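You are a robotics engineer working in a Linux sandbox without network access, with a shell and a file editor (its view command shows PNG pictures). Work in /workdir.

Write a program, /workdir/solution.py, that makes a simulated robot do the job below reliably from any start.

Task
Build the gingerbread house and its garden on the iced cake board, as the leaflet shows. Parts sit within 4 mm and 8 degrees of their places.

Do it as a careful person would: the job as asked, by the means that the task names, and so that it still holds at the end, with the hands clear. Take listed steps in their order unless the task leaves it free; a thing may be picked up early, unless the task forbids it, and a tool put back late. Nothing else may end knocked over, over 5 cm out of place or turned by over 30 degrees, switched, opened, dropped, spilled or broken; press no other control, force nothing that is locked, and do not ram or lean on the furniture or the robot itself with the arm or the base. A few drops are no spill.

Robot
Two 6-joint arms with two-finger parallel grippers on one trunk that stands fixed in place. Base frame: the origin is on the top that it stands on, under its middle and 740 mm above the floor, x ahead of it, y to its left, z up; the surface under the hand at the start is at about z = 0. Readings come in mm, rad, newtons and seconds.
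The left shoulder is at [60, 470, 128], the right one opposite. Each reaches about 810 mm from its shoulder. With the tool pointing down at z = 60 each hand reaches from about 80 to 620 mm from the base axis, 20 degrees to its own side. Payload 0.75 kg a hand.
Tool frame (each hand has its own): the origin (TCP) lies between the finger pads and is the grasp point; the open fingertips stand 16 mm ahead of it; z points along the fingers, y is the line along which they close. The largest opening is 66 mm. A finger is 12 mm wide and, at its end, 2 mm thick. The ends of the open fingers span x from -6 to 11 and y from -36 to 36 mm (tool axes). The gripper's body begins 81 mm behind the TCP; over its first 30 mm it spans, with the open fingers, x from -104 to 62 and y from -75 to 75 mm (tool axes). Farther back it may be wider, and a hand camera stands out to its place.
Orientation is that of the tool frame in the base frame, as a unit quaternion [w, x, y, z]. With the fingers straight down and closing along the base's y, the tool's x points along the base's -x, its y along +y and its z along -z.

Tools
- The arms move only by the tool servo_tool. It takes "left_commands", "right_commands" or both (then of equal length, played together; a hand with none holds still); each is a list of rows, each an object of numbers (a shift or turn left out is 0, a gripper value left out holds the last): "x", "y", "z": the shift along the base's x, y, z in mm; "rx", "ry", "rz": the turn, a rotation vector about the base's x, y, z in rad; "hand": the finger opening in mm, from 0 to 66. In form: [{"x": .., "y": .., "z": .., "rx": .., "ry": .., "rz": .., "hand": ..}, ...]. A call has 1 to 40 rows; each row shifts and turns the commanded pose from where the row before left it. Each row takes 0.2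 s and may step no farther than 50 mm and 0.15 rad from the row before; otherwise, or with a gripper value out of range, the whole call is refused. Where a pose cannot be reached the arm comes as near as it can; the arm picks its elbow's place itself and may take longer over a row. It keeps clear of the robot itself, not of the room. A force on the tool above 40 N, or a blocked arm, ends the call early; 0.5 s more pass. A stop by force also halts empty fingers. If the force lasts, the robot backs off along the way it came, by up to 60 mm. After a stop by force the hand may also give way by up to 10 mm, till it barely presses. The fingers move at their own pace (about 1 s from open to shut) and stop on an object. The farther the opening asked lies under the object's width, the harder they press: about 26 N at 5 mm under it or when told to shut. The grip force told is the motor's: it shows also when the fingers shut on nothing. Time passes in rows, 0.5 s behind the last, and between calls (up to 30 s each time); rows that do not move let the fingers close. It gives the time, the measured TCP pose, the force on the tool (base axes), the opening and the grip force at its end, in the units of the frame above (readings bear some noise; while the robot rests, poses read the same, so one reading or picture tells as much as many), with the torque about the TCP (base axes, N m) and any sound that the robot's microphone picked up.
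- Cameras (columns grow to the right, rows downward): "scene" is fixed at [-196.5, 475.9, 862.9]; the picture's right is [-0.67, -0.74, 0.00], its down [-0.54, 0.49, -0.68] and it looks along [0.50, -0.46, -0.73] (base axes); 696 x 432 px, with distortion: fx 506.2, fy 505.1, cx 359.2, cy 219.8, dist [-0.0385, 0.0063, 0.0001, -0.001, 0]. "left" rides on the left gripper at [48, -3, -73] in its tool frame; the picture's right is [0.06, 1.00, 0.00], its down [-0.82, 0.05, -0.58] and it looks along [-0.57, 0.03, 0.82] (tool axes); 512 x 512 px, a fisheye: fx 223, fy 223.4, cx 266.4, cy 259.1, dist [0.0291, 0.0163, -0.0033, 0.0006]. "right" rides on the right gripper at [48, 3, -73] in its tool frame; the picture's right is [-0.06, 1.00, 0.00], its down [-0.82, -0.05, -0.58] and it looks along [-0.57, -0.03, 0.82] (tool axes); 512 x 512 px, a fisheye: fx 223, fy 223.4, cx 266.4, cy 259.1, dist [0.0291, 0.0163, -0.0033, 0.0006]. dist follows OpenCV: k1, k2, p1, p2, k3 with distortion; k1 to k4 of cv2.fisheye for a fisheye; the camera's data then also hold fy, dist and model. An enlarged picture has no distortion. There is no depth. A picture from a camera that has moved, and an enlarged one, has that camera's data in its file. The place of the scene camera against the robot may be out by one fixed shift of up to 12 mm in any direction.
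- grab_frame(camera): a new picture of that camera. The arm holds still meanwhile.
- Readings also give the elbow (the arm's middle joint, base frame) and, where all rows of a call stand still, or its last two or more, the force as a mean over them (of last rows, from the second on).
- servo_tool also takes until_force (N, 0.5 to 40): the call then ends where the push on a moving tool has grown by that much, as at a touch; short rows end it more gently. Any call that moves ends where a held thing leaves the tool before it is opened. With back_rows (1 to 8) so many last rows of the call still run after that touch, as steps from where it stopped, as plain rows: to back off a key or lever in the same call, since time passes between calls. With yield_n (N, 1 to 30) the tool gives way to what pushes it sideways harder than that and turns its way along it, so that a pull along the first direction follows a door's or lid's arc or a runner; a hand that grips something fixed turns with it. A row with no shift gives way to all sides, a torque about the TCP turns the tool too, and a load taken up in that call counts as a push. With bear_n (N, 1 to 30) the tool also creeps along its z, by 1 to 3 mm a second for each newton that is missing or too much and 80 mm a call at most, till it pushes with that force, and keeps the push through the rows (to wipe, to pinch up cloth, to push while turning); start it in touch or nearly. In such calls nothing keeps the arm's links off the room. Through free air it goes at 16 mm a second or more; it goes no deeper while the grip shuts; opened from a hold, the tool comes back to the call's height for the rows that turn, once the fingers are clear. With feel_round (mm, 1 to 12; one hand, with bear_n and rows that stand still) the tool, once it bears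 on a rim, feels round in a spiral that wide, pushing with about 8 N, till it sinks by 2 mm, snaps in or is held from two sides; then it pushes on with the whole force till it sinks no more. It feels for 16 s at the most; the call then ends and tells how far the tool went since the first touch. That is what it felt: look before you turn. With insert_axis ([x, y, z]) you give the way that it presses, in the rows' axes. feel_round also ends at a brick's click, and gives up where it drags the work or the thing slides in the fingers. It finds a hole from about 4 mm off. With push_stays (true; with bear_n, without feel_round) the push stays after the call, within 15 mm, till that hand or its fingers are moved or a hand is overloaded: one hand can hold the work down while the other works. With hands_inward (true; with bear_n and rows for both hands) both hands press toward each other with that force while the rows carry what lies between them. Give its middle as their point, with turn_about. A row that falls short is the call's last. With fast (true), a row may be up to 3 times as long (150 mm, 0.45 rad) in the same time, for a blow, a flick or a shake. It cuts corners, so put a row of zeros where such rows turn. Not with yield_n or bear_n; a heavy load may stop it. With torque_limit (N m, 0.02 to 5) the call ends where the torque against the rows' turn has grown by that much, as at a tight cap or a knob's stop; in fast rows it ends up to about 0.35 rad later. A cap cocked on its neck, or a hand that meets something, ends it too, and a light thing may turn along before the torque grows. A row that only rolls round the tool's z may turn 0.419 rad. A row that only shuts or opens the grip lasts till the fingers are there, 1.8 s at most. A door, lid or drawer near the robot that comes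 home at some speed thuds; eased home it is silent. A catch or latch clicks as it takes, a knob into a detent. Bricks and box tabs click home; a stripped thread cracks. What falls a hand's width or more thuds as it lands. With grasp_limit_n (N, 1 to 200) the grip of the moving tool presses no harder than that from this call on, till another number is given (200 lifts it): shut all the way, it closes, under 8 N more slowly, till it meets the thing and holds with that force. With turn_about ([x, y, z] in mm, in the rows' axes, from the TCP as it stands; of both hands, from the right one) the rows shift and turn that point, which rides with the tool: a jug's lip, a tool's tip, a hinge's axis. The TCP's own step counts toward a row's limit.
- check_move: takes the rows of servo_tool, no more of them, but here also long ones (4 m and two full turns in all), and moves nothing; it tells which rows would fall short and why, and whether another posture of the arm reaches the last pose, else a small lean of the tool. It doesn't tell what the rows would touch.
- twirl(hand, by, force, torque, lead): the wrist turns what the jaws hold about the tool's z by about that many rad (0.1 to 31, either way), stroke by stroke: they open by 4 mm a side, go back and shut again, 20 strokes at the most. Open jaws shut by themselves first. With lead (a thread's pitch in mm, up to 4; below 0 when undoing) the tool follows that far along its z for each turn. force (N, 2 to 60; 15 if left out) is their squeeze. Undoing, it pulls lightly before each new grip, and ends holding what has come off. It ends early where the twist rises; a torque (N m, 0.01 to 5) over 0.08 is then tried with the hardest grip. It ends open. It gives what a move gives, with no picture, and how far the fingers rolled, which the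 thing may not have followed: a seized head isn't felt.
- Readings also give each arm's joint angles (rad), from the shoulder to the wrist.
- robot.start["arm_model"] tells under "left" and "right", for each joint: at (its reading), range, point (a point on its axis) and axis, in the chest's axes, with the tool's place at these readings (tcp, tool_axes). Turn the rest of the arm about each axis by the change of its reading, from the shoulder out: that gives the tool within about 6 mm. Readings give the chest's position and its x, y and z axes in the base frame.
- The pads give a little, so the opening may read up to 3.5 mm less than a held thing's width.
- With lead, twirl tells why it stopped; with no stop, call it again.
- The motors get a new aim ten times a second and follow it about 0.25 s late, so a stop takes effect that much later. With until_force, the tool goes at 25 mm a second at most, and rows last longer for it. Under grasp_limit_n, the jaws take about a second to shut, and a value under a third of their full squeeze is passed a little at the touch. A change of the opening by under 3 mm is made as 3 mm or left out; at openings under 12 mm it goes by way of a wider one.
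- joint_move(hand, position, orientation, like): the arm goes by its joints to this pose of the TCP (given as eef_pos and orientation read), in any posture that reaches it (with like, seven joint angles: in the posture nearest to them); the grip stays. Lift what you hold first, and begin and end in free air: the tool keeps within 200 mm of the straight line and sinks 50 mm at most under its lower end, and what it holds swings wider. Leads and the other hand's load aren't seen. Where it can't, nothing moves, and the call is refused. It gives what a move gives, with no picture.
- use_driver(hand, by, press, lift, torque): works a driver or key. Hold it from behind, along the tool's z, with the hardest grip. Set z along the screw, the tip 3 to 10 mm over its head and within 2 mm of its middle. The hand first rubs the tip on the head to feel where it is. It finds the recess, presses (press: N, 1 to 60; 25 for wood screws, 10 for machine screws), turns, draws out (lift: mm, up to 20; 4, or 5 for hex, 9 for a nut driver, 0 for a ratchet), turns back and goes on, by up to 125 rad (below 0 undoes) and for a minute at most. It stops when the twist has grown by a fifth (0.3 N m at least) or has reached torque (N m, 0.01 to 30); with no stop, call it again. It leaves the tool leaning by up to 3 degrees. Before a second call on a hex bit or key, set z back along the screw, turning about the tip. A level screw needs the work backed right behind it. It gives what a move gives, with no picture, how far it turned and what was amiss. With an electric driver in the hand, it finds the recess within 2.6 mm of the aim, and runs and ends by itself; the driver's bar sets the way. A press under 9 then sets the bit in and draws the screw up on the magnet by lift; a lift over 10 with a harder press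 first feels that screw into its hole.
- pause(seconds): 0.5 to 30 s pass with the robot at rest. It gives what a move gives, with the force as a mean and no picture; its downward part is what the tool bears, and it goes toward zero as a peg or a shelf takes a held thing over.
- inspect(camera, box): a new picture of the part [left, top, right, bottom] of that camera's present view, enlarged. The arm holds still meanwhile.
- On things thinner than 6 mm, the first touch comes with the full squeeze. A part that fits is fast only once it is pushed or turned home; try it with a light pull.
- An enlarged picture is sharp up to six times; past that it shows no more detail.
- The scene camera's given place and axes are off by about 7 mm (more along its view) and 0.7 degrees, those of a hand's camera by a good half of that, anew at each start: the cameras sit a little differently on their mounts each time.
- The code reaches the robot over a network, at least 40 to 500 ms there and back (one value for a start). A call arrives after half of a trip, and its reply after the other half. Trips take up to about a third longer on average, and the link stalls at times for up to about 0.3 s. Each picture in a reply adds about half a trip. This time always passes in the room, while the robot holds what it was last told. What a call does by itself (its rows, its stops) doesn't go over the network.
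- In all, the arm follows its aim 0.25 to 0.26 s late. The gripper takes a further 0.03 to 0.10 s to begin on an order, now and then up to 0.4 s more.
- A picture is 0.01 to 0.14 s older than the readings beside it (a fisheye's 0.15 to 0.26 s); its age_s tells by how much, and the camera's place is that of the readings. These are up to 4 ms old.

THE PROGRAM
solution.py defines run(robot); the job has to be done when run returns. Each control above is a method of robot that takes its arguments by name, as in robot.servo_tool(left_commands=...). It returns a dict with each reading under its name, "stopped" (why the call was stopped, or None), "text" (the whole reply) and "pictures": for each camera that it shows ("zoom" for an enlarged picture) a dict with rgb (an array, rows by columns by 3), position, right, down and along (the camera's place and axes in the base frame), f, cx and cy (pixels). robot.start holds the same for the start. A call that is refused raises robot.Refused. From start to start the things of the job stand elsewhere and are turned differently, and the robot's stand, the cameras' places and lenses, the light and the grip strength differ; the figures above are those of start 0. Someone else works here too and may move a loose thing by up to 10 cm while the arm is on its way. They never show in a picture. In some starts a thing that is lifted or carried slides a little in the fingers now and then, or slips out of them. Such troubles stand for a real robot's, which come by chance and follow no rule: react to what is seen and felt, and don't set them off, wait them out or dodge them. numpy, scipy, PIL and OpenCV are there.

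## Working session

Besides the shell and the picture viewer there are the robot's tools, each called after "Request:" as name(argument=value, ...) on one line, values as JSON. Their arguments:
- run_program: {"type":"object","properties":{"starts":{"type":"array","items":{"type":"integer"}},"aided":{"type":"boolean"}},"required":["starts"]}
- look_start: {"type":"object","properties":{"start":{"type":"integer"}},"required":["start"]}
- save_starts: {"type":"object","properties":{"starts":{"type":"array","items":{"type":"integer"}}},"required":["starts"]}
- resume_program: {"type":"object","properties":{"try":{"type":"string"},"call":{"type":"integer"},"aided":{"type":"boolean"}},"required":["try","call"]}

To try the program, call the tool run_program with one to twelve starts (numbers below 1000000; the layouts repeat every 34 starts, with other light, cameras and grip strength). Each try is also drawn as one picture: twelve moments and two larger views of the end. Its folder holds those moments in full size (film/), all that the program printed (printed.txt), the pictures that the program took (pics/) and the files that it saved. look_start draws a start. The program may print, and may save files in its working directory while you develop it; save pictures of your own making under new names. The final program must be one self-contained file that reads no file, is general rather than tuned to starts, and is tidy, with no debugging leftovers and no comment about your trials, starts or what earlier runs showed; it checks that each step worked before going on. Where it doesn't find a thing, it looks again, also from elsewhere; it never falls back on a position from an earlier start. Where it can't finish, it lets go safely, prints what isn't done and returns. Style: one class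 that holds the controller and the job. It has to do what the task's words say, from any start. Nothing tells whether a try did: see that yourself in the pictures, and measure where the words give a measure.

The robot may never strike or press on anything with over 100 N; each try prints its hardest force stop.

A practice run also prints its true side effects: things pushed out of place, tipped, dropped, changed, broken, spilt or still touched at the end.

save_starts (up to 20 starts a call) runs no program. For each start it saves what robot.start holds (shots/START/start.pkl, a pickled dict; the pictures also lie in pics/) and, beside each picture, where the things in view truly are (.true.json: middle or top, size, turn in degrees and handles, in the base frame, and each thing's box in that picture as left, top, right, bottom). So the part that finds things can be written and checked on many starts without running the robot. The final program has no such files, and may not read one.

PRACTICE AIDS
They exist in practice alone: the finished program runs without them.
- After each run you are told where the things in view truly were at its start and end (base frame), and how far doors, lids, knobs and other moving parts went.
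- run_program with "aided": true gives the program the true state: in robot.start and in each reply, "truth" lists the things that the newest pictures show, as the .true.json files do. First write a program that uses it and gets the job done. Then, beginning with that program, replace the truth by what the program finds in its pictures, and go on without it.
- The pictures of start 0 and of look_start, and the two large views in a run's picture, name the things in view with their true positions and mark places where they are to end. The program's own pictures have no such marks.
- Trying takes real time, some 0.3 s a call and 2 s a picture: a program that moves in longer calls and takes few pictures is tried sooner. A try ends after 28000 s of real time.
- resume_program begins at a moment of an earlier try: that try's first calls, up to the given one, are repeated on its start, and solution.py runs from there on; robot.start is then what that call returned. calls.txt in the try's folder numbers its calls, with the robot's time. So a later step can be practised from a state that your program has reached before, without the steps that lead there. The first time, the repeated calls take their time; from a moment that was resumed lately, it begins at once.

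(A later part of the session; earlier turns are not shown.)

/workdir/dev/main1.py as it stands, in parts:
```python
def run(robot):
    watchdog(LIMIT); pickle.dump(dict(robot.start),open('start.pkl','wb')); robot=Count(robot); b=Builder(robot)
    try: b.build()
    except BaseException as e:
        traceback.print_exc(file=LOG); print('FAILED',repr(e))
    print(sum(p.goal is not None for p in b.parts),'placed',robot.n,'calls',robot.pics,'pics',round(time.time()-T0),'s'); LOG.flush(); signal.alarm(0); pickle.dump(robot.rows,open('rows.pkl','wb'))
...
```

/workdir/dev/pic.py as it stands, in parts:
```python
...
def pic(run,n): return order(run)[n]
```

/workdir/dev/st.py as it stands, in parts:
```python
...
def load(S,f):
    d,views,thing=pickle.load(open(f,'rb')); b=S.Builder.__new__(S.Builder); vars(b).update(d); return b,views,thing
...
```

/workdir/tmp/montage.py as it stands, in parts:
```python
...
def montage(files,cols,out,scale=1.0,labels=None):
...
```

```bash
cd /workdir && cat dev/devjob.py dev/main1.py dev/fake.py dev/mk.sh dev/fits.py dev/pic.py dev/reads.py dev/sub.py; ls runs; df -h /workdir | tail -1; free -m
```

```text
import pickle,time,traceback,os
NAMES={'gingerbread wall':'wall','gingerbread roof':'roof','split-top tree biscuit':'split-top tree','pointed tree biscuit':'pointed tree','gingerbread fence':'fence','candy cane':'cane','chocolate door biscuit':'door'}
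class Count:
    def __init__(s,robot): s.r=robot; s.start=robot.start; s.Refused=robot.Refused; s.n=0; s.pics=0; s.last=robot.start; s.truth=robot.start.get('truth'); s.rows=[]
    def __getattr__(s,n):
        def f(**k):
            r=getattr(s.r,n)(**k); s.n+=1; s.pics+=bool(r.get('pictures')); s.last=r
            if r.get('pictures'): s.truth=r.get('truth')
            s.rows.append((n,k,{a:(b if a!='pictures' else {c:{x:y for x,y in p.items() if x!='rgb'} for c,p in (b or {}).items()}) for a,b in r.items() if a!='text'}))
            return r
        return f
LOG=open('log.txt','w'); T0=time.time()
import faulthandler,signal
def watchdog(seconds):
    faulthandler.dump_traceback_later(seconds+30,exit=True,file=LOG)
    def ring(*a): raise KeyboardInterrupt('watchdog')
    try: signal.signal(signal.SIGALRM,ring); signal.alarm(seconds)
    except ValueError: pass
np.set_printoptions(precision=2,suppress=True,linewidth=200,legacy='1.25')
def say(self,*a):
    if a[0]=='text':
        a=[l for l in a[1] if l.strip()]
        if not a: return
    print('[%d %ds]'%(self.robot.n,time.time()-T0),*a,file=LOG,flush=True)
def name_of(self,t): return getattr(t,'name','board' if t is self.board else 'finger')
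def versus(self,thing):
    """belief minus truth of a part's middle, both taken against the board"""
    tr=self.robot.truth or []; b=[t for t in tr if 'board' in t['name']]
    if b: self.true_board=b[0]
    if not hasattr(thing,'sort') or not hasattr(self,'true_board'): return ''
    B=pose(*self.true_board['centre'][:2],0,self.true_board['yaw']); me=carry(inverse(self.board.T)@thing.T,thing.body.middle)
    c=[(carry(inverse(B),t['centre']),t) for t in tr if NAMES.get(t['name'],t['name'])==thing.name]
    if not c: return ''
    p,t=min(c,key=lambda x:np.linalg.norm(x[0]-me))
    return 'err %s %.1f'%((me-p).round(1),(heading(inverse(self.board.T)@thing.T)-t['yaw']+self.true_board['yaw']+90)%180-90)
def seen(self,views,thing,quality,lines,before):
    g=gap(before,thing.T); 
    self.say('  see',''.join(v.hand.name[0] for v in views),name_of(self,thing),'q%.2f'%quality,['%d/%d %.2f'%(l.found.sum(),len(l.found),np.median(np.abs(l.offsets[l.found])) if l.found.any() else 9) for l in lines],'moved',g[:3].round(1),np.degrees(g[3:]).round(1),versus(self,thing))
    for v in views:
        if not hasattr(v,'n'): v.n=self.robot.n-(len(views)-1-[x is v for x in views].index(True)); v.im=np.ascontiguousarray(v.raw[:,:,::-1])
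        ls=[l for l in lines if l.view is v] or [outline(v,thing,self.in_sight(v.hand))]
        for l in ls:
            if not len(l.points): continue
            for k,p in enumerate(in_picture(l)[0]):
                ok=hasattr(l,'found') and l.found[k]
                cv2.circle(v.im,tuple(np.round(p*16).astype(int)),14,(0,220,0) if ok else (255,0,255) if lines else (0,0,255),-1,cv2.LINE_AA,4)
        cv2.imwrite('v%04d%s.jpg'%(v.n,v.hand.name[0]),v.im)
Builder.say=say; Builder.seen=seen
def trace(self): LOG.write(''.join(traceback.format_exc().splitlines(True)[-9:]))
def dump_survey(self,views,guessed):
    self.say('SURVEY',len(views),'views',len(guessed),'found')
    pickle.dump(dict(views=[dict(raw=v.raw,read=v.read,T=v.T,model=v.model,f=v.f,fy=v.fy,cx=v.cx,cy=v.cy,dist=v.dist,tint=v.hand.tint) for v in views],
        things=[(t.name,t.T,t.found) for t in [self.board]+self.parts],found=[([n for n,k in self.kinds.items() if k is g.sort][0],g.T) for g in guessed]),open('survey%d.pkl'%self.robot.n,'wb'))
Builder.trace=trace; Builder.dump_survey=dump_survey
_way=Builder.way_to
def way_to(self,hand,q,m=14.):
    w=_way(self,hand,q,m)
    if w is None:
        ob=self.obstacles(hand); self.say('NOWAY',m,hand.name,np.degrees(hand.aim).round(),np.degrees(q).round(),[(round(float(leeway(x))),round(clearance(self.bodies(hand,x),ob,40),1)) for x in (hand.aim,q)])
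        pickle.dump(dict(hand=hand.name,a=hand.aim,b=q,things=[placed(t.body,t.T) for t in ob],off=hand.arm.local,width=hand.width,load=hand.load and placed(hand.load.body,hand.load.local)),open('noway%d.pkl'%self.robot.n,'wb'))
    return w
Builder.way_to=way_to
def run(robot):
    watchdog(LIMIT); pickle.dump(dict(robot.start),open('start.pkl','wb')); robot=Count(robot); b=Builder(robot)
    try: b.build()
    except BaseException as e:
        traceback.print_exc(file=LOG); print('FAILED',repr(e))
    print(sum(p.goal is not None for p in b.parts),'placed',robot.n,'calls',robot.pics,'pics',round(time.time()-T0),'s'); LOG.flush(); signal.alarm(0); pickle.dump(robot.rows,open('rows.pkl','wb'))
LIMIT=3600
"""kinematic stand-in robot, no pictures of worth: only to catch hangs and crashes"""
import sys,pickle,signal,faulthandler,os
sys.path[:0]=['/workdir']
W='/workdir/tmp/fake'+sys.argv[1]; os.makedirs(W,exist_ok=True); os.chdir(W)
faulthandler.dump_traceback_later(int(sys.argv[2]),exit=True)
import solution as S, numpy as np, json
from solution import *
s=int(sys.argv[1]); st=pickle.load(open(f'/workdir/shots/{s}/start.pkl','rb')); tr={}
for c in ('scene','left','right'):
    d=json.load(open(f'/workdir/shots/{s}/pics/000_{c}.true.json'))
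    for t in (d if isinstance(d,list) else d['things']): tr[(t['name'],tuple(t['centre']))]=t
st['truth']=list(tr.values())
FR=float(sys.argv[3]) if len(sys.argv)>3 else 1.0
class R:
    Refused=EOFError; start=st
    def __init__(s): s.T={h:read_pose(st,h) for h in SIDE}; s.w={h:66. for h in SIDE}; s.M={h:inverse(s.T[h])@as_view(st['pictures'][h]).read for h in SIDE}
    def rub(s,h):
        if not hasattr(s,'q'): s.q={k:backward(k,read_pose(st,k)) for k in SIDE}
        c=backward(h,s.T[h]); a,b=friction_lag(h,c,1/.75*FR),friction_lag(h,c,-1/.75*FR); s.q[h]=np.clip(s.q[h],c+a,c+b)
    def real(s,h): s.rub(h); return forward(h,s.q[h])
    def reply(s):
        r={'stopped':None,'text':'','left_ft_force':0,'right_ft_force':0}
        for h in SIDE:
            x,y,z,w=Rotation.from_matrix(s.real(h)[:3,:3]).as_quat(); r.update({h+'_eef_pos':s.real(h)[:3,3],h+'_orientation':[w,x,y,z],h+'_width':s.w[h]})
        return r
    def joint_move(s,hand,position,orientation,like): s.T[hand]=read_pose({'a_eef_pos':position,'a_orientation':orientation},'a'); return s.reply()
    def servo_tool(s,**k):
        for h in SIDE:
            for row in k.get(h+'_commands',[]): s.T[h]=nudged(s.T[h],np.array([row.get(a,0) for a in ROW_KEYS],float)); s.rub(h); s.w[h]=row.get('hand',s.w[h]) or S.LASTW[0]
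        return s.reply()
    def grab_frame(s,camera,box=None):
        C=s.real(camera)@s.M[camera]; p=dict(st['pictures'][camera],position=C[:3,3],right=C[:3,0],down=C[:3,1],along=C[:3,2]); return {'pictures':{camera:p,'zoom':p},'stopped':None}
    inspect=grab_frame
S.watchdog=lambda s:None; S.Builder.dump_survey=lambda *a:None
S.LASTW=[6]; _rf=S.Builder.reach_for
def rf(self,hand,part,grasp): S.LASTW[0]=grasp.width; return _rf(self,hand,part,grasp)
S.Builder.reach_for=rf
def measure(self,views,*things,least=0.4): return True
S.Builder.measure=measure; S.white_in=lambda *a:np.ones(3)
tb=[t for t in st['truth'] if 'board' in t['name']][0]
S.find_board=lambda v,b:pose(*tb['centre'][:2],0,tb['yaw'])
def fp(views,wanted,known):
    out=[]; wanted=list(wanted); byname={}
    for t in st['truth']+[dict(name='chimney',centre=[150,-200,0],yaw=20),dict(name='lollipop',centre=[285,-394,0],yaw=90)]:
        n=NAMES.get(t['name'],t['name']); k=S.KINDS.get(n)
        if k is not None and any(k is w for w in wanted):
            del wanted[[k is w for w in wanted].index(True)]
            T=pose(*t['centre'][:2],0 if n=='chimney' else 10 if n!='roof' else max(0,t['centre'][2]-12),t['yaw'])
            out.append(Record(sort=k,T=T@pose(-11) if n=='cane' else T,holder=k.holder,score=1,gain=1))
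    return out
S.find_parts=fp; S.KINDS=make_kinds(); S.make_kinds=lambda:S.KINDS
S.fixed=lambda v:v
S.run(R())
#!/bin/bash
# mk.sh files... -> solution.py
cd /workdir; cat src/geo.py src/vision.py src/arm.py src/world.py src/kit.py src/plan.py $(ls src/find.py 2>/dev/null) src/job.py "$@" | grep -v -E '^from (geo|vision|arm|kit|find|plan|world|job) import' > solution.py
"""one line for each insertion: posture, attempts, heights at which it stuck"""
import sys,re,glob
for D in sorted(glob.glob('/workdir/runs/%s_start*'%sys.argv[1])):
    L=open(D+'/log.txt').read().split('\n'); ways=[]; downs=[]; route=''; fit=None
    for l in L:
        m=re.match(r'\[(\d+) (\d+)s\] +(\S+) ?(.*)',l)
        if not m: continue
        n,t,k,rest=m.groups()
        if k=='ROUTE': ways=[]; downs=[]; name=rest.split(' [')[0]; legs=re.findall(r"\('(\w)\w+', array\(\[([^\]]*)\]\), array\(\[([^\]]*)\]",rest); cost=float(rest.split()[-1]); t0=int(t); n0=n
        if k=='way': ways.append(rest)
        if k=='DOWN':
            downs.append(rest.split()[3])
            if len(downs)==1: fit=[w for w in ways if w[0]==legs[-1][0]][-1]
        if k in('PLACED','TROUBLE') and downs:
            if len(sys.argv)<3 or len(downs)>1 or k=='TROUBLE' or sys.argv[2] in name:
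                print(D[-2:],n0,name[:9],''.join(g[0] for g in legs),'c%.0f'%cost,'q',re.sub(r'[ .]+',' ',fit.split('[')[1]).strip(' ]'),'g',re.sub(r'[ .]+','',legs[-1][1]),'|',' '.join(downs),'T' if k=='TROUBLE' else '',int(t)-t0,'s')
            downs=[]
"""pic(run,n) -> path of the picture taken in call n"""
import pickle,glob,os,functools
@functools.lru_cache(None)
def order(run):
    D=f'/workdir/runs/{run}'; rows=pickle.load(open(D+'/rows.pkl','rb'))
    F=sorted([f for f in glob.glob(D+'/pics/*.png') if int(os.path.basename(f).split('_')[0])],key=lambda f:int(os.path.basename(f).split('_')[0]))
    return dict(zip([i+1 for i,x in enumerate(rows) if x[2].get('pictures')],F))
def pic(run,n): return order(run)[n]
import sys,pickle,numpy as np
np.set_printoptions(precision=1,suppress=True,linewidth=200,legacy='1.25')
run,h,lo,hi,name=sys.argv[1],sys.argv[2],int(sys.argv[3]),int(sys.argv[4]),sys.argv[5]
rows=pickle.load(open(f'runs/{run}/rows.pkl','rb'))
for n in range(lo,hi):
    nm,k,r=rows[n-1]
    if h+'_eef_pos' in r: print(n,np.array(r[h+'_eef_pos']),np.array(r[h+'_orientation'])*100,r[h+'_width'],r[h+'_ft_force'],len(k.get(h+'_commands',[])),np.array([sum(x.get(a,0) for x in k.get(h+'_commands',[])) for a in 'xyz']))
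    elif r.get('truth'): print(n,[(t['centre'],t['yaw'],t['tilt']) for t in r['truth'] if name in t['name']])
def sub(f,*pairs):
    s=open(f).read()
    for a,b in pairs:
        assert s.count(a)==1,(f,a,s.count(a)); s=s.replace(a,b)
    open(f,'w').write(s)
def between(f,a,b):
    s=open(f).read(); i=s.index(a); return s[i:s.index(b,i)] if b else s[i:]
002_start1
003_start0
004_start0
005_start0
006_start17
006_start19
006_start2
007_start17
007_start19
007_start2
008_start3
009_start16
010_start2
011_start2
012_start2
012_start3
013_start35
013_start38
013_start39
013_start40
013_start41
013_start42
013_start43
013_start44
013_start45
013_start46
013_start47
013_start48
014_start36
014_start37
014_start38
014_start39
016_start36
016_start37
016_start38
016_start39
016_start40
016_start41
016_start42
016_start43
/dev/vda        252G  7.1G   75G   9% /
               total        used        free      shared  buff/cache   available
Mem:            3984         336        3507          13         371        3647
Swap:              0           0           0
```

```bash
cd /workdir && grep -n -E "ROUTE (cane|lolli)|PLACED (cane|lolli)|TROUBLE" runs/016_start38/log.txt | cut -c1-200 | head -30; grep -E "see .* cane" runs/016_start38/log.txt | head -30 | cut -c1-170; ls runs/016_start38 | head -5; ls runs/016_start38 | grep -v '^v' | head -30
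```

```text
412:[358 875s] TROUBLE door the door is not in the hand as it was
1091:[924 2292s] ROUTE lollipop [('right', array([-0.,  0., 53.]), array([ 0.26,  0.  , -0.97]))] 0.27480447104650674
1167:[1000 2454s] PLACED lollipop attempt 0 True miss 0.96 mm 0.60 deg
1168:[1000 2454s] ROUTE cane [('right', array([ 0.,  0., 55.]), array([ 0.,  0., -1.]))] 0.3360730720301288
1190:[1022 2498s] TROUBLE cane the cane is not in the hand as it was
1200:[1022 2498s] ROUTE cane [('right', array([-3., -0., 56.]), array([ 0.03, -0.01, -1.  ]))] 0.38095788701915634
1253:[1074 2604s] PLACED cane attempt 0 False miss 8.24 mm 17.55 deg
1254:[1074 2604s] TROUBLE cane the cane does not sit in its place
1283:[1103 2679s] ROUTE cane [('left', array([ 0.,  0., 55.]), array([ 0.,  0., -1.]))] 0.342550159696547
1288:[1108 2690s] TROUBLE cane the cane is not where it was
1316:[1139 2764s] ROUTE cane [('left', array([ 0.,  0., 55.]), array([ 0.,  0., -1.]))] 0.34324615532794733
1320:[1143 2773s] TROUBLE cane the cane is not where it was
1348:[1174 2851s] ROUTE cane [('left', array([ 0.,  0., 55.]), array([ 0.,  0., -1.]))] 0.34441652636107434
1353:[1179 2860s] TROUBLE cane the cane is not where it was
1381:[1210 2933s] ROUTE cane [('left', array([ 0.,  0., 55.]), array([ 0.,  0., -1.]))] 0.33504430954682496
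1385:[1214 2941s] TROUBLE cane the cane is not where it was
[1004 2464s]   see r cane q0.77 ['169/210 0.48'] moved [-4.7  1.3  1.1] [-0.   0.7  4.3] err [-1.2  3.9  1.5] 0.1
[1009 2469s]   see r cane q0.65 ['147/205 0.41'] moved [-0.5 -0.  -0.1] [0.  0.1 0.1] err [-1.1  3.4  1.4] 0.2
[1018 2493s]   see rl cane q0.36 [] moved [0. 0. 0.] [0. 0. 0.] err [-3.2  0.2 -0.7] -1.0
[1020 2495s]   see rl cane q0.41 ['18/45 0.34', '20/38 0.31'] moved [ 1.  -1.7 -0.8] [ 1.6 -0.8  0.7] err [-0.5  0.9 -1.8] -0.3
[1022 2498s]   see rl cane q0.34 [] moved [0. 0. 0.] [0. 0. 0.] err [-0.5  0.9 -1.8] -0.3
[1027 2513s]   see rl cane q0.46 [] moved [0. 0. 0.] [0. 0. 0.] err [-1.1  0.5 -1.9] -0.8
[1029 2516s]   see rl cane q0.61 ['20/46 0.55', '16/20 0.29'] moved [-2.3  0.2  1.5] [-0.8  2.7 -1.7] err [-1.7 -0.5 -0.3] -2.5
[1031 2519s]   see rl cane q0.51 ['65/192 0.58', '85/114 0.18'] moved [0.6 2.1 1.9] [-0.6  0.1 -3.2] err [-4.1 -0.4  1.7] -5.7
[1033 2522s]   see rl cane q0.47 [] moved [0. 0. 0.] [0. 0. 0.] err [-1.1 -1.2 -0.3] -6.1
[1035 2524s]   see rl cane q0.64 ['16/41 0.37', '16/20 0.44'] moved [ 0.3 -0.6  0.8] [-0.7 -0.4 -0.1] err [-1.  -1.1  0.7] -6.2
[1037 2527s]   see rl cane q0.58 ['73/185 0.79', '83/115 0.21'] moved [ 0.3 -0.3  0.3] [-2.  -0.3  0.8] err [-1.9 -0.8  1.3] -5.4
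[1042 2534s]   see rl cane q0.36 [] moved [0. 0. 0.] [0. 0. 0.] err [-1.6 -0.7  1.2] -5.3
[1044 2537s]   see rl cane q0.60 ['5/37 0.14', '17/22 0.38'] moved [ 0.  -5.  -0.2] [-5.6 -1.3  0.6] err [-0.2 -0.3  1.9] -4.7
[1046 2540s]   see rl cane q0.45 ['26/201 1.93', '75/128 0.91'] moved [ 0.4 -0.1 -1. ] [ 0.6 -0.8  0.2] err [-0.7 -0.4 -0.1] -4.6
[1061 2577s]   see rl cane q0.30 [] moved [0. 0. 0.] [0. 0. 0.] err [ 0.3 -0.9  0.1] -2.8
[1063 2582s]   see rl cane q0.45 ['8/25 0.72', '15/22 0.11'] moved [ 0.5 -5.5 -0. ] [-5.7 -0.6 -0.8] err [ 2.2 -0.9  0. ] -3.7
[1065 2588s]   see rl cane q0.38 [] moved [0. 0. 0.] [0. 0. 0.] err [ 2.2 -0.9  0. ] -3.7
[1070 2599s]   see rl cane q0.37 [] moved [0. 0. 0.] [0. 0. 0.] err [ 0.3 -0.9  0.1] -3.6
[1072 2602s]   see rl cane q0.44 ['9/37 0.11', '16/34 0.87'] moved [0.9 3.6 3.2] [ -4.5  -5.5 -12.6] err [-6.8 -4.8  3.4] -17.0
[1074 2604s]   see rl cane q0.31 [] moved [0. 0. 0.] [0. 0. 0.] err [-6.8 -4.8  3.4] -17.0
[1106 2687s]   see l cane q0.37 [] moved [0. 0. 0.] [0. 0. 0.] err [-1.   0.5 -2.5] -3.2
[1107 2689s]   see l cane q0.62 ['9/29 1.29'] moved [-1.5 -1.   0.4] [  0.1  -3.  -10.6] err [-0.2 -4.8 -2.2] -13.8
[1108 2690s]   see l cane q0.38 [] moved [0. 0. 0.] [0. 0. 0.] err [-0.2 -4.8 -2.2] -13.8
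[1142 2772s]   see l cane q0.32 [] moved [0. 0. 0.] [0. 0. 0.] err [-1.6  0.6 -2.7] -1.2
[1143 2773s]   see l cane q0.34 [] moved [0. 0. 0.] [0. 0. 0.] err [-1.6  0.6 -2.7] -1.2
[1177 2858s]   see l cane q0.38 [] moved [0. 0. 0.] [0. 0. 0.] err [-2.2 -0.1 -2.7] -1.6
[1178 2859s]   see l cane q0.43 ['8/37 0.29'] moved [-0.9 -2.2  0.9] [ 1.4 -6.8  3.5] err [ 0.9 -4.5 -2.2] 1.9
[1179 2860s]   see l cane q0.40 [] moved [0. 0. 0.] [0. 0. 0.] err [ 0.9 -4.5 -2.2] 1.9
[1213 2940s]   see l cane q0.41 [] moved [0. 0. 0.] [0. 0. 0.] err [-3.8 -1.6 -2.6] -0.5
[1214 2941s]   see l cane q0.40 [] moved [0. 0. 0.] [0. 0. 0.] err [-3.8 -1.6 -2.6] -0.5
calls.txt
film
film.png
log.txt
pics
calls.txt
film
film.png
log.txt
pics
printed.txt
rows.pkl
solution.py
start.pkl
survey1103.pkl
survey1139.pkl
survey1174.pkl
survey1210.pkl
survey74.pkl
```

```bash
cd /workdir && for s in 36 37 38 39 40 41 42 43; do echo == $s; grep -E "TROUBLE|heard|left the|slip" runs/016_start$s/log.txt | cut -c1-170 | head -12; done
```

```text
== 36
[468 1026s] TROUBLE roof a move was stopped: stopped in row 9 (left hand): the held thing left the tool; the commanded pose is now the measured one
RuntimeError: a move was stopped: stopped in row 9 (left hand): the held thing left the tool; the commanded pose is now the measured one
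[1271 2720s] TROUBLE lollipop the lollipop does not go in
[1286 2753s] TROUBLE lollipop the lollipop is not where it was
[1296 2776s] TROUBLE lollipop the lollipop is not where it was
[1357 2903s] TROUBLE lollipop the lollipop does not sit in its place
[1477 3233s] TROUBLE lollipop no lollipop is found within reach
[1595 3538s] TROUBLE lollipop no lollipop is found within reach
== 37
[368 836s] TROUBLE roof a move was stopped: stopped in row 12 (left hand): the held thing left the tool; the commanded pose is now the measured one
RuntimeError: a move was stopped: stopped in row 12 (left hand): the held thing left the tool; the commanded pose is now the measured one
[466 1084s] TROUBLE roof the roof does not sit in its place
[626 1489s] TROUBLE roof the roof does not go in
[791 1815s] TROUBLE roof the roof does not go in
[846 1933s] TROUBLE roof a move was stopped: stopped in row 1 (right hand): the held thing left the tool; the commanded pose is now the measured one
RuntimeError: a move was stopped: stopped in row 1 (right hand): the held thing left the tool; the commanded pose is now the measured one
== 38
[358 875s] TROUBLE door the door is not in the hand as it was
[1022 2498s] TROUBLE cane the cane is not in the hand as it was
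[1074 2604s] TROUBLE cane the cane does not sit in its place
[1108 2690s] TROUBLE cane the cane is not where it was
[1143 2773s] TROUBLE cane the cane is not where it was
[1179 2860s] TROUBLE cane the cane is not where it was
[1214 2941s] TROUBLE cane the cane is not where it was
== 39
[1086 2218s] TROUBLE cane the cane is not in the hand as it was
[1093 2242s] TROUBLE cane the cane is not in the hand as it was
[1100 2262s] TROUBLE cane the cane is not in the hand as it was
[1109 2282s] TROUBLE cane the cane is not in the hand as it was
[1116 2302s] TROUBLE cane the cane is not in the hand as it was
[1123 2318s] TROUBLE cane the cane is not in the hand as it was
== 40
[405 913s] TROUBLE roof a move was stopped: stopped in row 3 (left hand): the force on the tool passed its limit at 43 N (the readings are from after the stop); the comma
[1194 2547s] TROUBLE cane the cane does not sit in its place
[1441 3118s] TROUBLE cane the cane does not sit in its place
[1471 3181s] TROUBLE cane the cane is not in the hand as it was
[1480 3199s] TROUBLE cane the cane is not in the hand as it was
[1490 3230s] TROUBLE cane the cane is not in the hand as it was
[1500 3256s] TROUBLE cane the cane is not in the hand as it was
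== 41
[1091 2475s] TROUBLE cane the fingers do not get round the cane
[1109 2492s] TROUBLE cane the fingers do not get round the cane
[1192 2632s] TROUBLE cane the cane does not sit in its place
[1198 2645s] TROUBLE cane the cane is not where it was
[1262 2793s] TROUBLE cane the cane is not where it was
[1327 2940s] TROUBLE cane the cane is not where it was
== 42
[372 899s] TROUBLE door the door does not sit in its place
[903 2256s] TROUBLE pointed tree the pointed tree does not sit in its place
[927 2296s] TROUBLE pointed tree the fingers do not get round the pointed tree
[941 2327s] TROUBLE pointed tree the fingers do not get round the pointed tree
[958 2367s] TROUBLE pointed tree the fingers do not get round the pointed tree
[1115 2811s] TROUBLE pointed tree the pointed tree does not go in
[1282 3274s] TROUBLE pointed tree a move was stopped: stopped in row 2 (left hand): the force on the tool passed its limit at 40 N (the readings are from after the stop);
== 43
[438 917s] TROUBLE roof a move was stopped: stopped in row 6 (left hand): the force on the tool passed its limit at 42 N (the readings are from after the stop); the comma
[447 946s] TROUBLE roof the roof is not in the hand as it was
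[454 973s] TROUBLE roof the roof is not in the hand as it was
[461 1002s] TROUBLE roof the roof is not in the hand as it was
[468 1029s] TROUBLE roof the roof is not in the hand as it was
[475 1069s] TROUBLE roof the roof is not in the hand as it was
```

```bash
cd /workdir && python3 - <<'E'
import sys; sys.path.insert(0,'dev')
from pic import *
import subprocess
F=[pic('016_start38',n) for n in (1004,1009,1017,1018,1028,1029,1043,1044,1071,1072,1106,1107)]
subprocess.run(['python3','tmp/montage.py','tmp/m.png','4','0.75']+F)
E
cat tmp/montage.py
```

```text
import sys,cv2,numpy as np
def montage(files,cols,out,scale=1.0,labels=None):
    ims=[cv2.imread(f) if isinstance(f,str) else f for f in files]
    if scale!=1: ims=[cv2.resize(i,None,fx=scale,fy=scale,interpolation=cv2.INTER_AREA if scale<1 else cv2.INTER_CUBIC) for i in ims]
    h=max(i.shape[0] for i in ims);w=max(i.shape[1] for i in ims)
    rows=(len(ims)+cols-1)//cols
    M=np.zeros((rows*h,cols*w,3),np.uint8)
    for k,i in enumerate(ims):
        i=i.copy()
        if labels: cv2.putText(i,str(labels[k]),(4,16),0,0.55,(255,0,255),2)
        M[k//cols*h:k//cols*h+i.shape[0],k%cols*w:k%cols*w+i.shape[1]]=i
    cv2.imwrite(out,M)
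if __name__=='__main__':
    out=sys.argv[1];cols=int(sys.argv[2]);sc=float(sys.argv[3]);fs=sys.argv[4:]
    montage(fs,cols,out,sc,[f.split('/')[-1][:-4] for f in fs])
```

View /workdir/tmp/m.png

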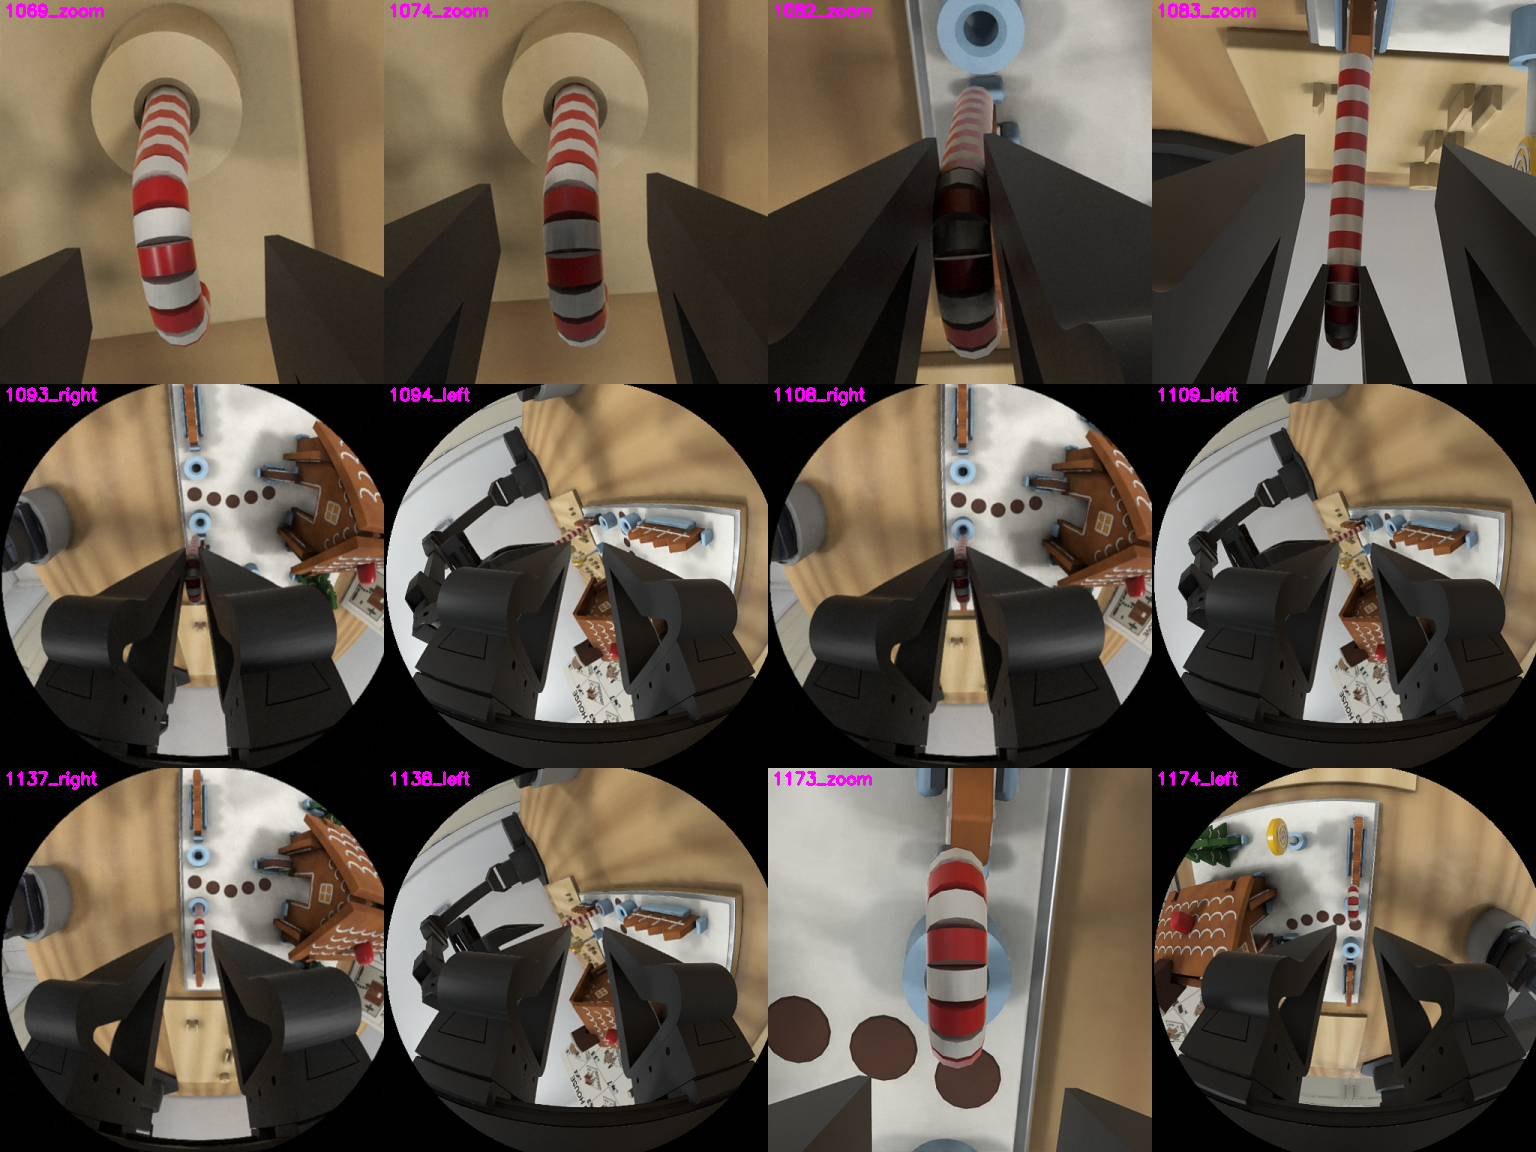

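```bash
cd /workdir && for s in 36 37 38 39 40 41 42 43; do echo == $s; grep -E "ROUTE roof|grasped .* 17.4|grasped .* 7.0 .*XX|PLACED roof|TROUBLE roof" runs/016_start$s/log.txt | sed -e 's/array//g; s/  */ /g' | cut -c1-190 | head -12; done
```

```text
== 36
[406 883s] ROUTE roof [('left', ([ 0., 0., 14.]), ([-0.13, -0.22, -0.97]))] 1.3408480621710623
[420 907s] grasped 15.7 17.4 [-0.08 -0.67 -0.41] [ 0.21 -0.11 -0.2 ]
[452 991s] PLACED roof attempt 0 True miss 1.07 mm 0.27 deg
[452 995s] ROUTE roof [('left', ([ 0., 0., 14.]), ([ 0.13, 0.22, -0.97])), ('right', ([-50., 3., 3.]), ([0.87, 0.5 , 0. ])), ('left', ([-0., 0., 16.]), ([ 0.35, -0.61, -0.71]))] 15.277894672
[465 1021s] grasped 15.7 17.4 [ 0.38 -0.2 -0.27] [-0.17 -0.12 -0.17]
[468 1026s] TROUBLE roof a move was stopped: stopped in row 9 (left hand): the held thing left the tool; the commanded pose is now the measured one
[501 1131s] ROUTE roof [('left', ([ 0., 0., 14.]), ([ 0.13, 0.22, -0.97])), ('right', ([-50., 3., 3.]), ([0.87, 0.5 , 0. ])), ('left', ([-0., 0., 16.]), ([ 0.35, -0.61, -0.71]))] 15.26855184
[512 1159s] grasped 15.6 17.4 [ 0.85 -0.41 1.23] [-0.04 0.07 0.38]
[553 1253s] grasped 16.4 17.4 [0.36 0.11 0.82] [ 0.01 0.1 -0.07]
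[585 1337s] PLACED roof attempt 0 True miss 1.29 mm 0.46 deg
== 37
[350 793s] ROUTE roof [('left', ([ 0., 0., 16.]), ([ 0.75, -0.43, -0.5 ]))] 5.426479395678441
[364 821s] grasped 15.4 17.4 [-0.45 -0.44 -0.14] [-0.09 0.07 -0.24]
[368 836s] TROUBLE roof a move was stopped: stopped in row 12 (left hand): the held thing left the tool; the commanded pose is now the measured one
[396 929s] ROUTE roof [('left', ([ 0., 0., 16.]), ([-0. , -0.87, -0.5 ]))] 3.7583689975724885
[411 959s] grasped 15.5 17.4 [0.16 0.43 0.19] [-0.09 -0.03 -0.16]
[466 1084s] PLACED roof attempt 0 False miss 4.42 mm 3.77 deg
[466 1084s] TROUBLE roof the roof does not sit in its place
[494 1186s] ROUTE roof [('right', ([ 0., 0., 14.]), ([-0. , -0.26, -0.97]))] 2.892355944140183
[508 1222s] grasped 15.7 17.4 [0.36 0.28 0.37] [-0.05 -0.07 0.05]
[626 1489s] TROUBLE roof the roof does not go in
[628 1493s] ROUTE roof [('right', ([-0., -3., 13.]), ([ 0.01, -0.13, -0.99]))] 1.1854146370191128
[791 1815s] TROUBLE roof the roof does not go in
== 38
[394 960s] ROUTE roof [('left', ([ 0., 0., 16.]), ([ 0.43, -0.75, -0.5 ]))] 4.53420592474085
[407 984s] grasped 15.6 17.4 [-0.04 0.2 0.38] [-0.15 0.02 0.22]
[472 1163s] PLACED roof attempt 1 True miss 0.84 mm 0.24 deg
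[472 1164s] ROUTE roof [('left', ([ 0., 0., 14.]), ([ 0.26, 0. , -0.97]))] 1.9933600996933136
[486 1193s] grasped 15.6 17.4 [-0.24 -0.43 0.09] [ 0.11 -0.27 -0.21]
[524 1293s] PLACED roof attempt 0 True miss 1.93 mm 0.53 deg
== 39
[408 780s] ROUTE roof [('right', ([ 0., 0., 16.]), ([-0.25, -0.43, -0.87]))] 2.7848059284091913
[422 805s] grasped 15.8 17.4 [-0. 0.66 0.08] [-0.26 -0.07 0.13]
[468 900s] PLACED roof attempt 0 True miss 1.18 mm 0.81 deg
[468 900s] ROUTE roof [('left', ([ 0., 0., 16.]), ([-0. , -0.71, -0.71]))] 2.7130736124419066
[481 918s] grasped 15.8 17.4 [ 0.35 -0.05 -0.51] [-0.12 -0.19 0.11]
[523 1011s] PLACED roof attempt 0 True miss 0.45 mm 0.33 deg
== 40
[383 869s] ROUTE roof [('left', ([ 0., 0., 16.]), ([-0. , -0.87, -0.5 ]))] 3.9445079147790443
[405 913s] TROUBLE roof a move was stopped: stopped in row 3 (left hand): the force on the tool passed its limit at 43 N (the readings are from after the stop); the commanded pose is now the
[408 919s] ROUTE roof [('left', ([ 0., 0., 16.]), ([-0. , -0.87, -0.5 ]))] 3.1475974407978478
[423 934s] grasped 15.8 17.4 [ 0.45 -0.48 0.15] [ 0.01 0.2 -0.08]
[516 1135s] PLACED roof attempt 1 True miss 1.16 mm 0.37 deg
[516 1135s] ROUTE roof [('left', ([ 0., 0., 14.]), ([-0.13, -0.22, -0.97]))] 1.2806951521297902
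[528 1157s] grasped 15.6 17.4 [-0.55 0.27 0.1 ] [-0.2 0.12 -0.17]
[559 1236s] PLACED roof attempt 0 True miss 0.43 mm 0.52 deg
== 41
[380 838s] ROUTE roof [('left', ([ 0., 0., 16.]), ([-0.25, -0.43, -0.87]))] 2.944418620146605
[394 863s] grasped 15.7 17.4 [ 0.4 -0.43 -0.79] [-0.42 -0.03 -0.16]
[435 950s] PLACED roof attempt 0 True miss 1.38 mm 0.07 deg
[435 955s] ROUTE roof [('left', ([ 0., 0., 14.]), ([ 0.22, 0.13, -0.97])), ('right', ([-50., 3., 3.]), ([ 0.87, -0.5 , -0. ])), ('left', ([ 0., 0., 16.]), ([-0. , -0.71, -0.71]))] 15.2300303
[447 978s] grasped 15.7 17.4 [ 0.24 -0.08 0.38] [-0.12 0.16 0.15]
[485 1079s] grasped 16.6 17.4 [ 0.18 -0.2 -0.97] [-0.15 -0.08 -0.11]
[600 1349s] PLACED roof attempt 3 True miss 0.93 mm 0.02 deg
== 42
[446 1057s] ROUTE roof [('left', ([ 0., 0., 16.]), ([-0. , -0.87, -0.5 ]))] 4.522717704367131
[461 1094s] grasped 15.7 17.4 [ 0.15 -0.54 -0.05] [-0.06 0.09 -0.24]
[506 1216s] PLACED roof attempt 0 True miss 1.83 mm 0.37 deg
[506 1216s] ROUTE roof [('left', ([ 0., 0., 14.]), ([-0.13, -0.22, -0.97]))] 1.0594165874896149
[520 1242s] grasped 16.0 17.4 [-0. -0.71 -0.59] [-0.04 0.02 0.03]
[556 1346s] PLACED roof attempt 0 True miss 0.88 mm 0.17 deg
== 43
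[415 867s] ROUTE roof [('left', ([ 0., 0., 16.]), ([-0. , -0.87, -0.5 ]))] 3.9469817402665988
[434 904s] grasped 15.8 17.4 [-0.31 0.56 0. ] [ 0.01 0.33 -0.2 ]
[438 917s] TROUBLE roof a move was stopped: stopped in row 6 (left hand): the force on the tool passed its limit at 42 N (the readings are from after the stop); the commanded pose is now the
[440 921s] ROUTE roof [('left', ([-0., -1., 16.]), ([-0. , -0.87, -0.5 ]))] 0.5275907023324351
[447 946s] TROUBLE roof the roof is not in the hand as it was
[447 946s] ROUTE roof [('left', ([-0., -1., 16.]), ([-0. , -0.87, -0.5 ]))] 0.5275907023324351
[454 973s] TROUBLE roof the roof is not in the hand as it was
[454 973s] ROUTE roof [('left', ([-0., -1., 16.]), ([-0. , -0.87, -0.5 ]))] 0.5275907023324351
[461 1002s] TROUBLE roof the roof is not in the hand as it was
[461 1002s] ROUTE roof [('left', ([-0., -1., 16.]), ([-0. , -0.87, -0.5 ]))] 0.5275907023324351
[468 1029s] TROUBLE roof the roof is not in the hand as it was
[468 1030s] ROUTE roof [('left', ([-0., -1., 16.]), ([-0. , -0.87, -0.5 ]))] 0.5275907023324351
```

```bash
cd /workdir && python3 dev/reads.py 016_start36 left 464 471 roof | cut -c1-230; python3 dev/reads.py 016_start37 left 363 371 roof | cut -c1-230; python3 - <<'E'
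import pickle,numpy as np
np.set_printoptions(precision=1,suppress=True,linewidth=200)
for r,n in (('016_start36',468),('016_start37',368)):
    rows=pickle.load(open(f'runs/{r}/rows.pkl','rb')) if r!='016_start37' else None
    if rows:
        nm,k,rep=rows[n-1]; c=k['left_commands']; print(len(c)); print(np.array([[x.get(a,0)*(57 if a[0]=='r' else 1) for a in ('x','y','z','rx','ry','rz')] for x in c[:12]])); print(rep['left_grasp_force'],rows[n-2][2].get('left_grasp_force'),rows[n-3][2].get('left_grasp_force'))
E
sed -n 466,470p runs/016_start36/calls.txt | cut -c1-300;  sed -n 366,370p runs/016_start37/calls.txt | cut -c1-300
```

```text
464 [243.5 357.4  34.8] [-13.8  26.9  95.2   3.5] 30.7 [2.2, -1.4, 6.6] 2 [ 0.1  2.  -2. ]
465 [243.7 358.4  34.5] [-13.8  26.8  95.3   3.5] 15.7 [4.1, -0.9, 11.1] 2 [0. 0. 0.]
466 [246.  361.3  57.6] [-13.7  26.4  95.4   3.8] 0.0 [-3.3, 0.6, -2.5] 9 [ 7.7 -2.2 30.3]
467 [246.  361.2  57.6] [-13.7  26.4  95.4   3.8] 0.0 [-1.5, 1.4, -3.3] 0 [0 0 0]
468 [246.1 361.1  57.7] [-13.7  26.4  95.4   3.8] 0.0 [-0.5, 1.3, -2.4] 0 [0 0 0]
469 [246.2 361.   57.8] [-13.7  26.4  95.4   3.8] 0.0 [1.1, 0.5, -2.3] 2 [ 0.1 -0.2  0.1]
470 [246.3 361.   57.9] [-13.7  26.4  95.4   3.8] 15.0 [0.7, 0.6, -1.6] 2 [0. 0. 0.]
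466 898.1 s servo_tool
467 899.0 s joint_move
468 899.9 s joint_move
469 901.0 s servo_tool
470 902.3 s servo_tool
366 753.0 s servo_tool
367 753.9 s joint_move
368 754.7 s joint_move
369 763.5 s servo_tool
370 764.6 s servo_toolTraceback (most recent call last):
  File "/workdir/dev/reads.py", line 4, in <module>
    rows=pickle.load(open(f'runs/{run}/rows.pkl','rb'))
                     ~~~~^^^^^^^^^^^^^^^^^^^^^^^^^^^^^
FileNotFoundError: [Errno 2] No such file or directory: 'runs/016_start37/rows.pkl'
Traceback (most recent call last):
  File "<stdin>", line 6, in <module>
KeyError: 'left_commands'
```

```bash
cd /workdir && python3 - <<'E'
import pickle,numpy as np,glob
for D in sorted(glob.glob('runs/01[46]_start*')):
    try: rows=pickle.load(open(D+'/rows.pkl','rb'))
    except Exception: continue
    known={}; out=[]
    for n,(nm,k,r) in enumerate(rows):
        tr=r.get('truth') or []
        if not r.get('pictures'): continue
        for t in tr:
            c=np.array(t.get('centre') or t.get('top'),float); L=known.setdefault(t['name'],[])
            if t['name'].endswith(('board','tray','leaflet','rack','stand')) or 'roof' in t['name'] and c[2]<30:
                if not any(np.linalg.norm(c-p)<6 for p in L): L.append(c); out.append((n,t['name'][-12:],c.astype(int).tolist()))
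    print(D[-11:],[o for o in out if o[0]>60])
print(sorted(known))
E
```

```text
014_start36 []
014_start37 [(438, 'erbread roof', [347, 146, 29]), (535, 'erbread roof', [358, 144, 29])]
014_start38 []
014_start39 [(462, 'erbread roof', [353, 142, 29]), (525, 'erbread roof', [359, 142, 29])]
016_start36 []
016_start38 [(411, 'ouse leaflet', [587, 18, 133])]
016_start39 []
016_start40 []
016_start41 []
016_start42 [(897, 'd cake board', [310, 30, 15])]
016_start43 []
['candy cane', 'chimney', 'chocolate door biscuit', 'doorway gable', 'gingerbread fence', 'gingerbread roof', 'gingerbread wall', 'iced cake board', 'lollipop', 'pointed tree biscuit', 'split-top tree biscuit', 'window gable']
```

```bash
cd /workdir && python3 - <<'E'
import pickle,numpy as np,glob
for D in sorted(glob.glob('runs/01[346]_start*')):
    try: rows=pickle.load(open(D+'/rows.pkl','rb'))
    except Exception: continue
    known={}; out=[]; B=None
    for n,(nm,k,r) in enumerate(rows):
        if 'left_eef_pos' in r: hands=[np.array(r[h+'_eef_pos']) for h in ('left','right')]
        if not r.get('pictures'): continue
        for t in r.get('truth') or []:
            c=np.array(t.get('centre') or t.get('top'),float); L=known.setdefault(t['name'],[])
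            if 'board' in t['name']: B=c
            if min(np.linalg.norm(c-h) for h in hands)<90 or (B is not None and 'board' not in t['name'] and np.linalg.norm((c-B)[:2])<150): continue
            if not any(np.linalg.norm(c-p)<6 for p in L): L.append(c); out.append((n,t['name'],c.astype(int).tolist(),len(L)))
    two=('candy cane','gingerbread fence','gingerbread roof','gingerbread wall','pointed tree biscuit','split-top tree biscuit')
    print(D[-11:],[(o[0],o[1][-8:],o[2]) for o in out if o[3]>(2 if o[1] in two else 1)][:6])
E
```

```text
013_start35 []
013_start38 []
013_start39 []
013_start40 []
013_start41 []
013_start42 []
013_start43 []
013_start44 []
013_start45 []
013_start46 []
013_start47 []
013_start48 []
014_start36 []
014_start37 []
014_start38 []
014_start39 []
016_start36 []
016_start38 []
016_start39 []
016_start40 []
016_start41 []
016_start42 [(897, 'ke board', [310, 30, 15])]
016_start43 []
```

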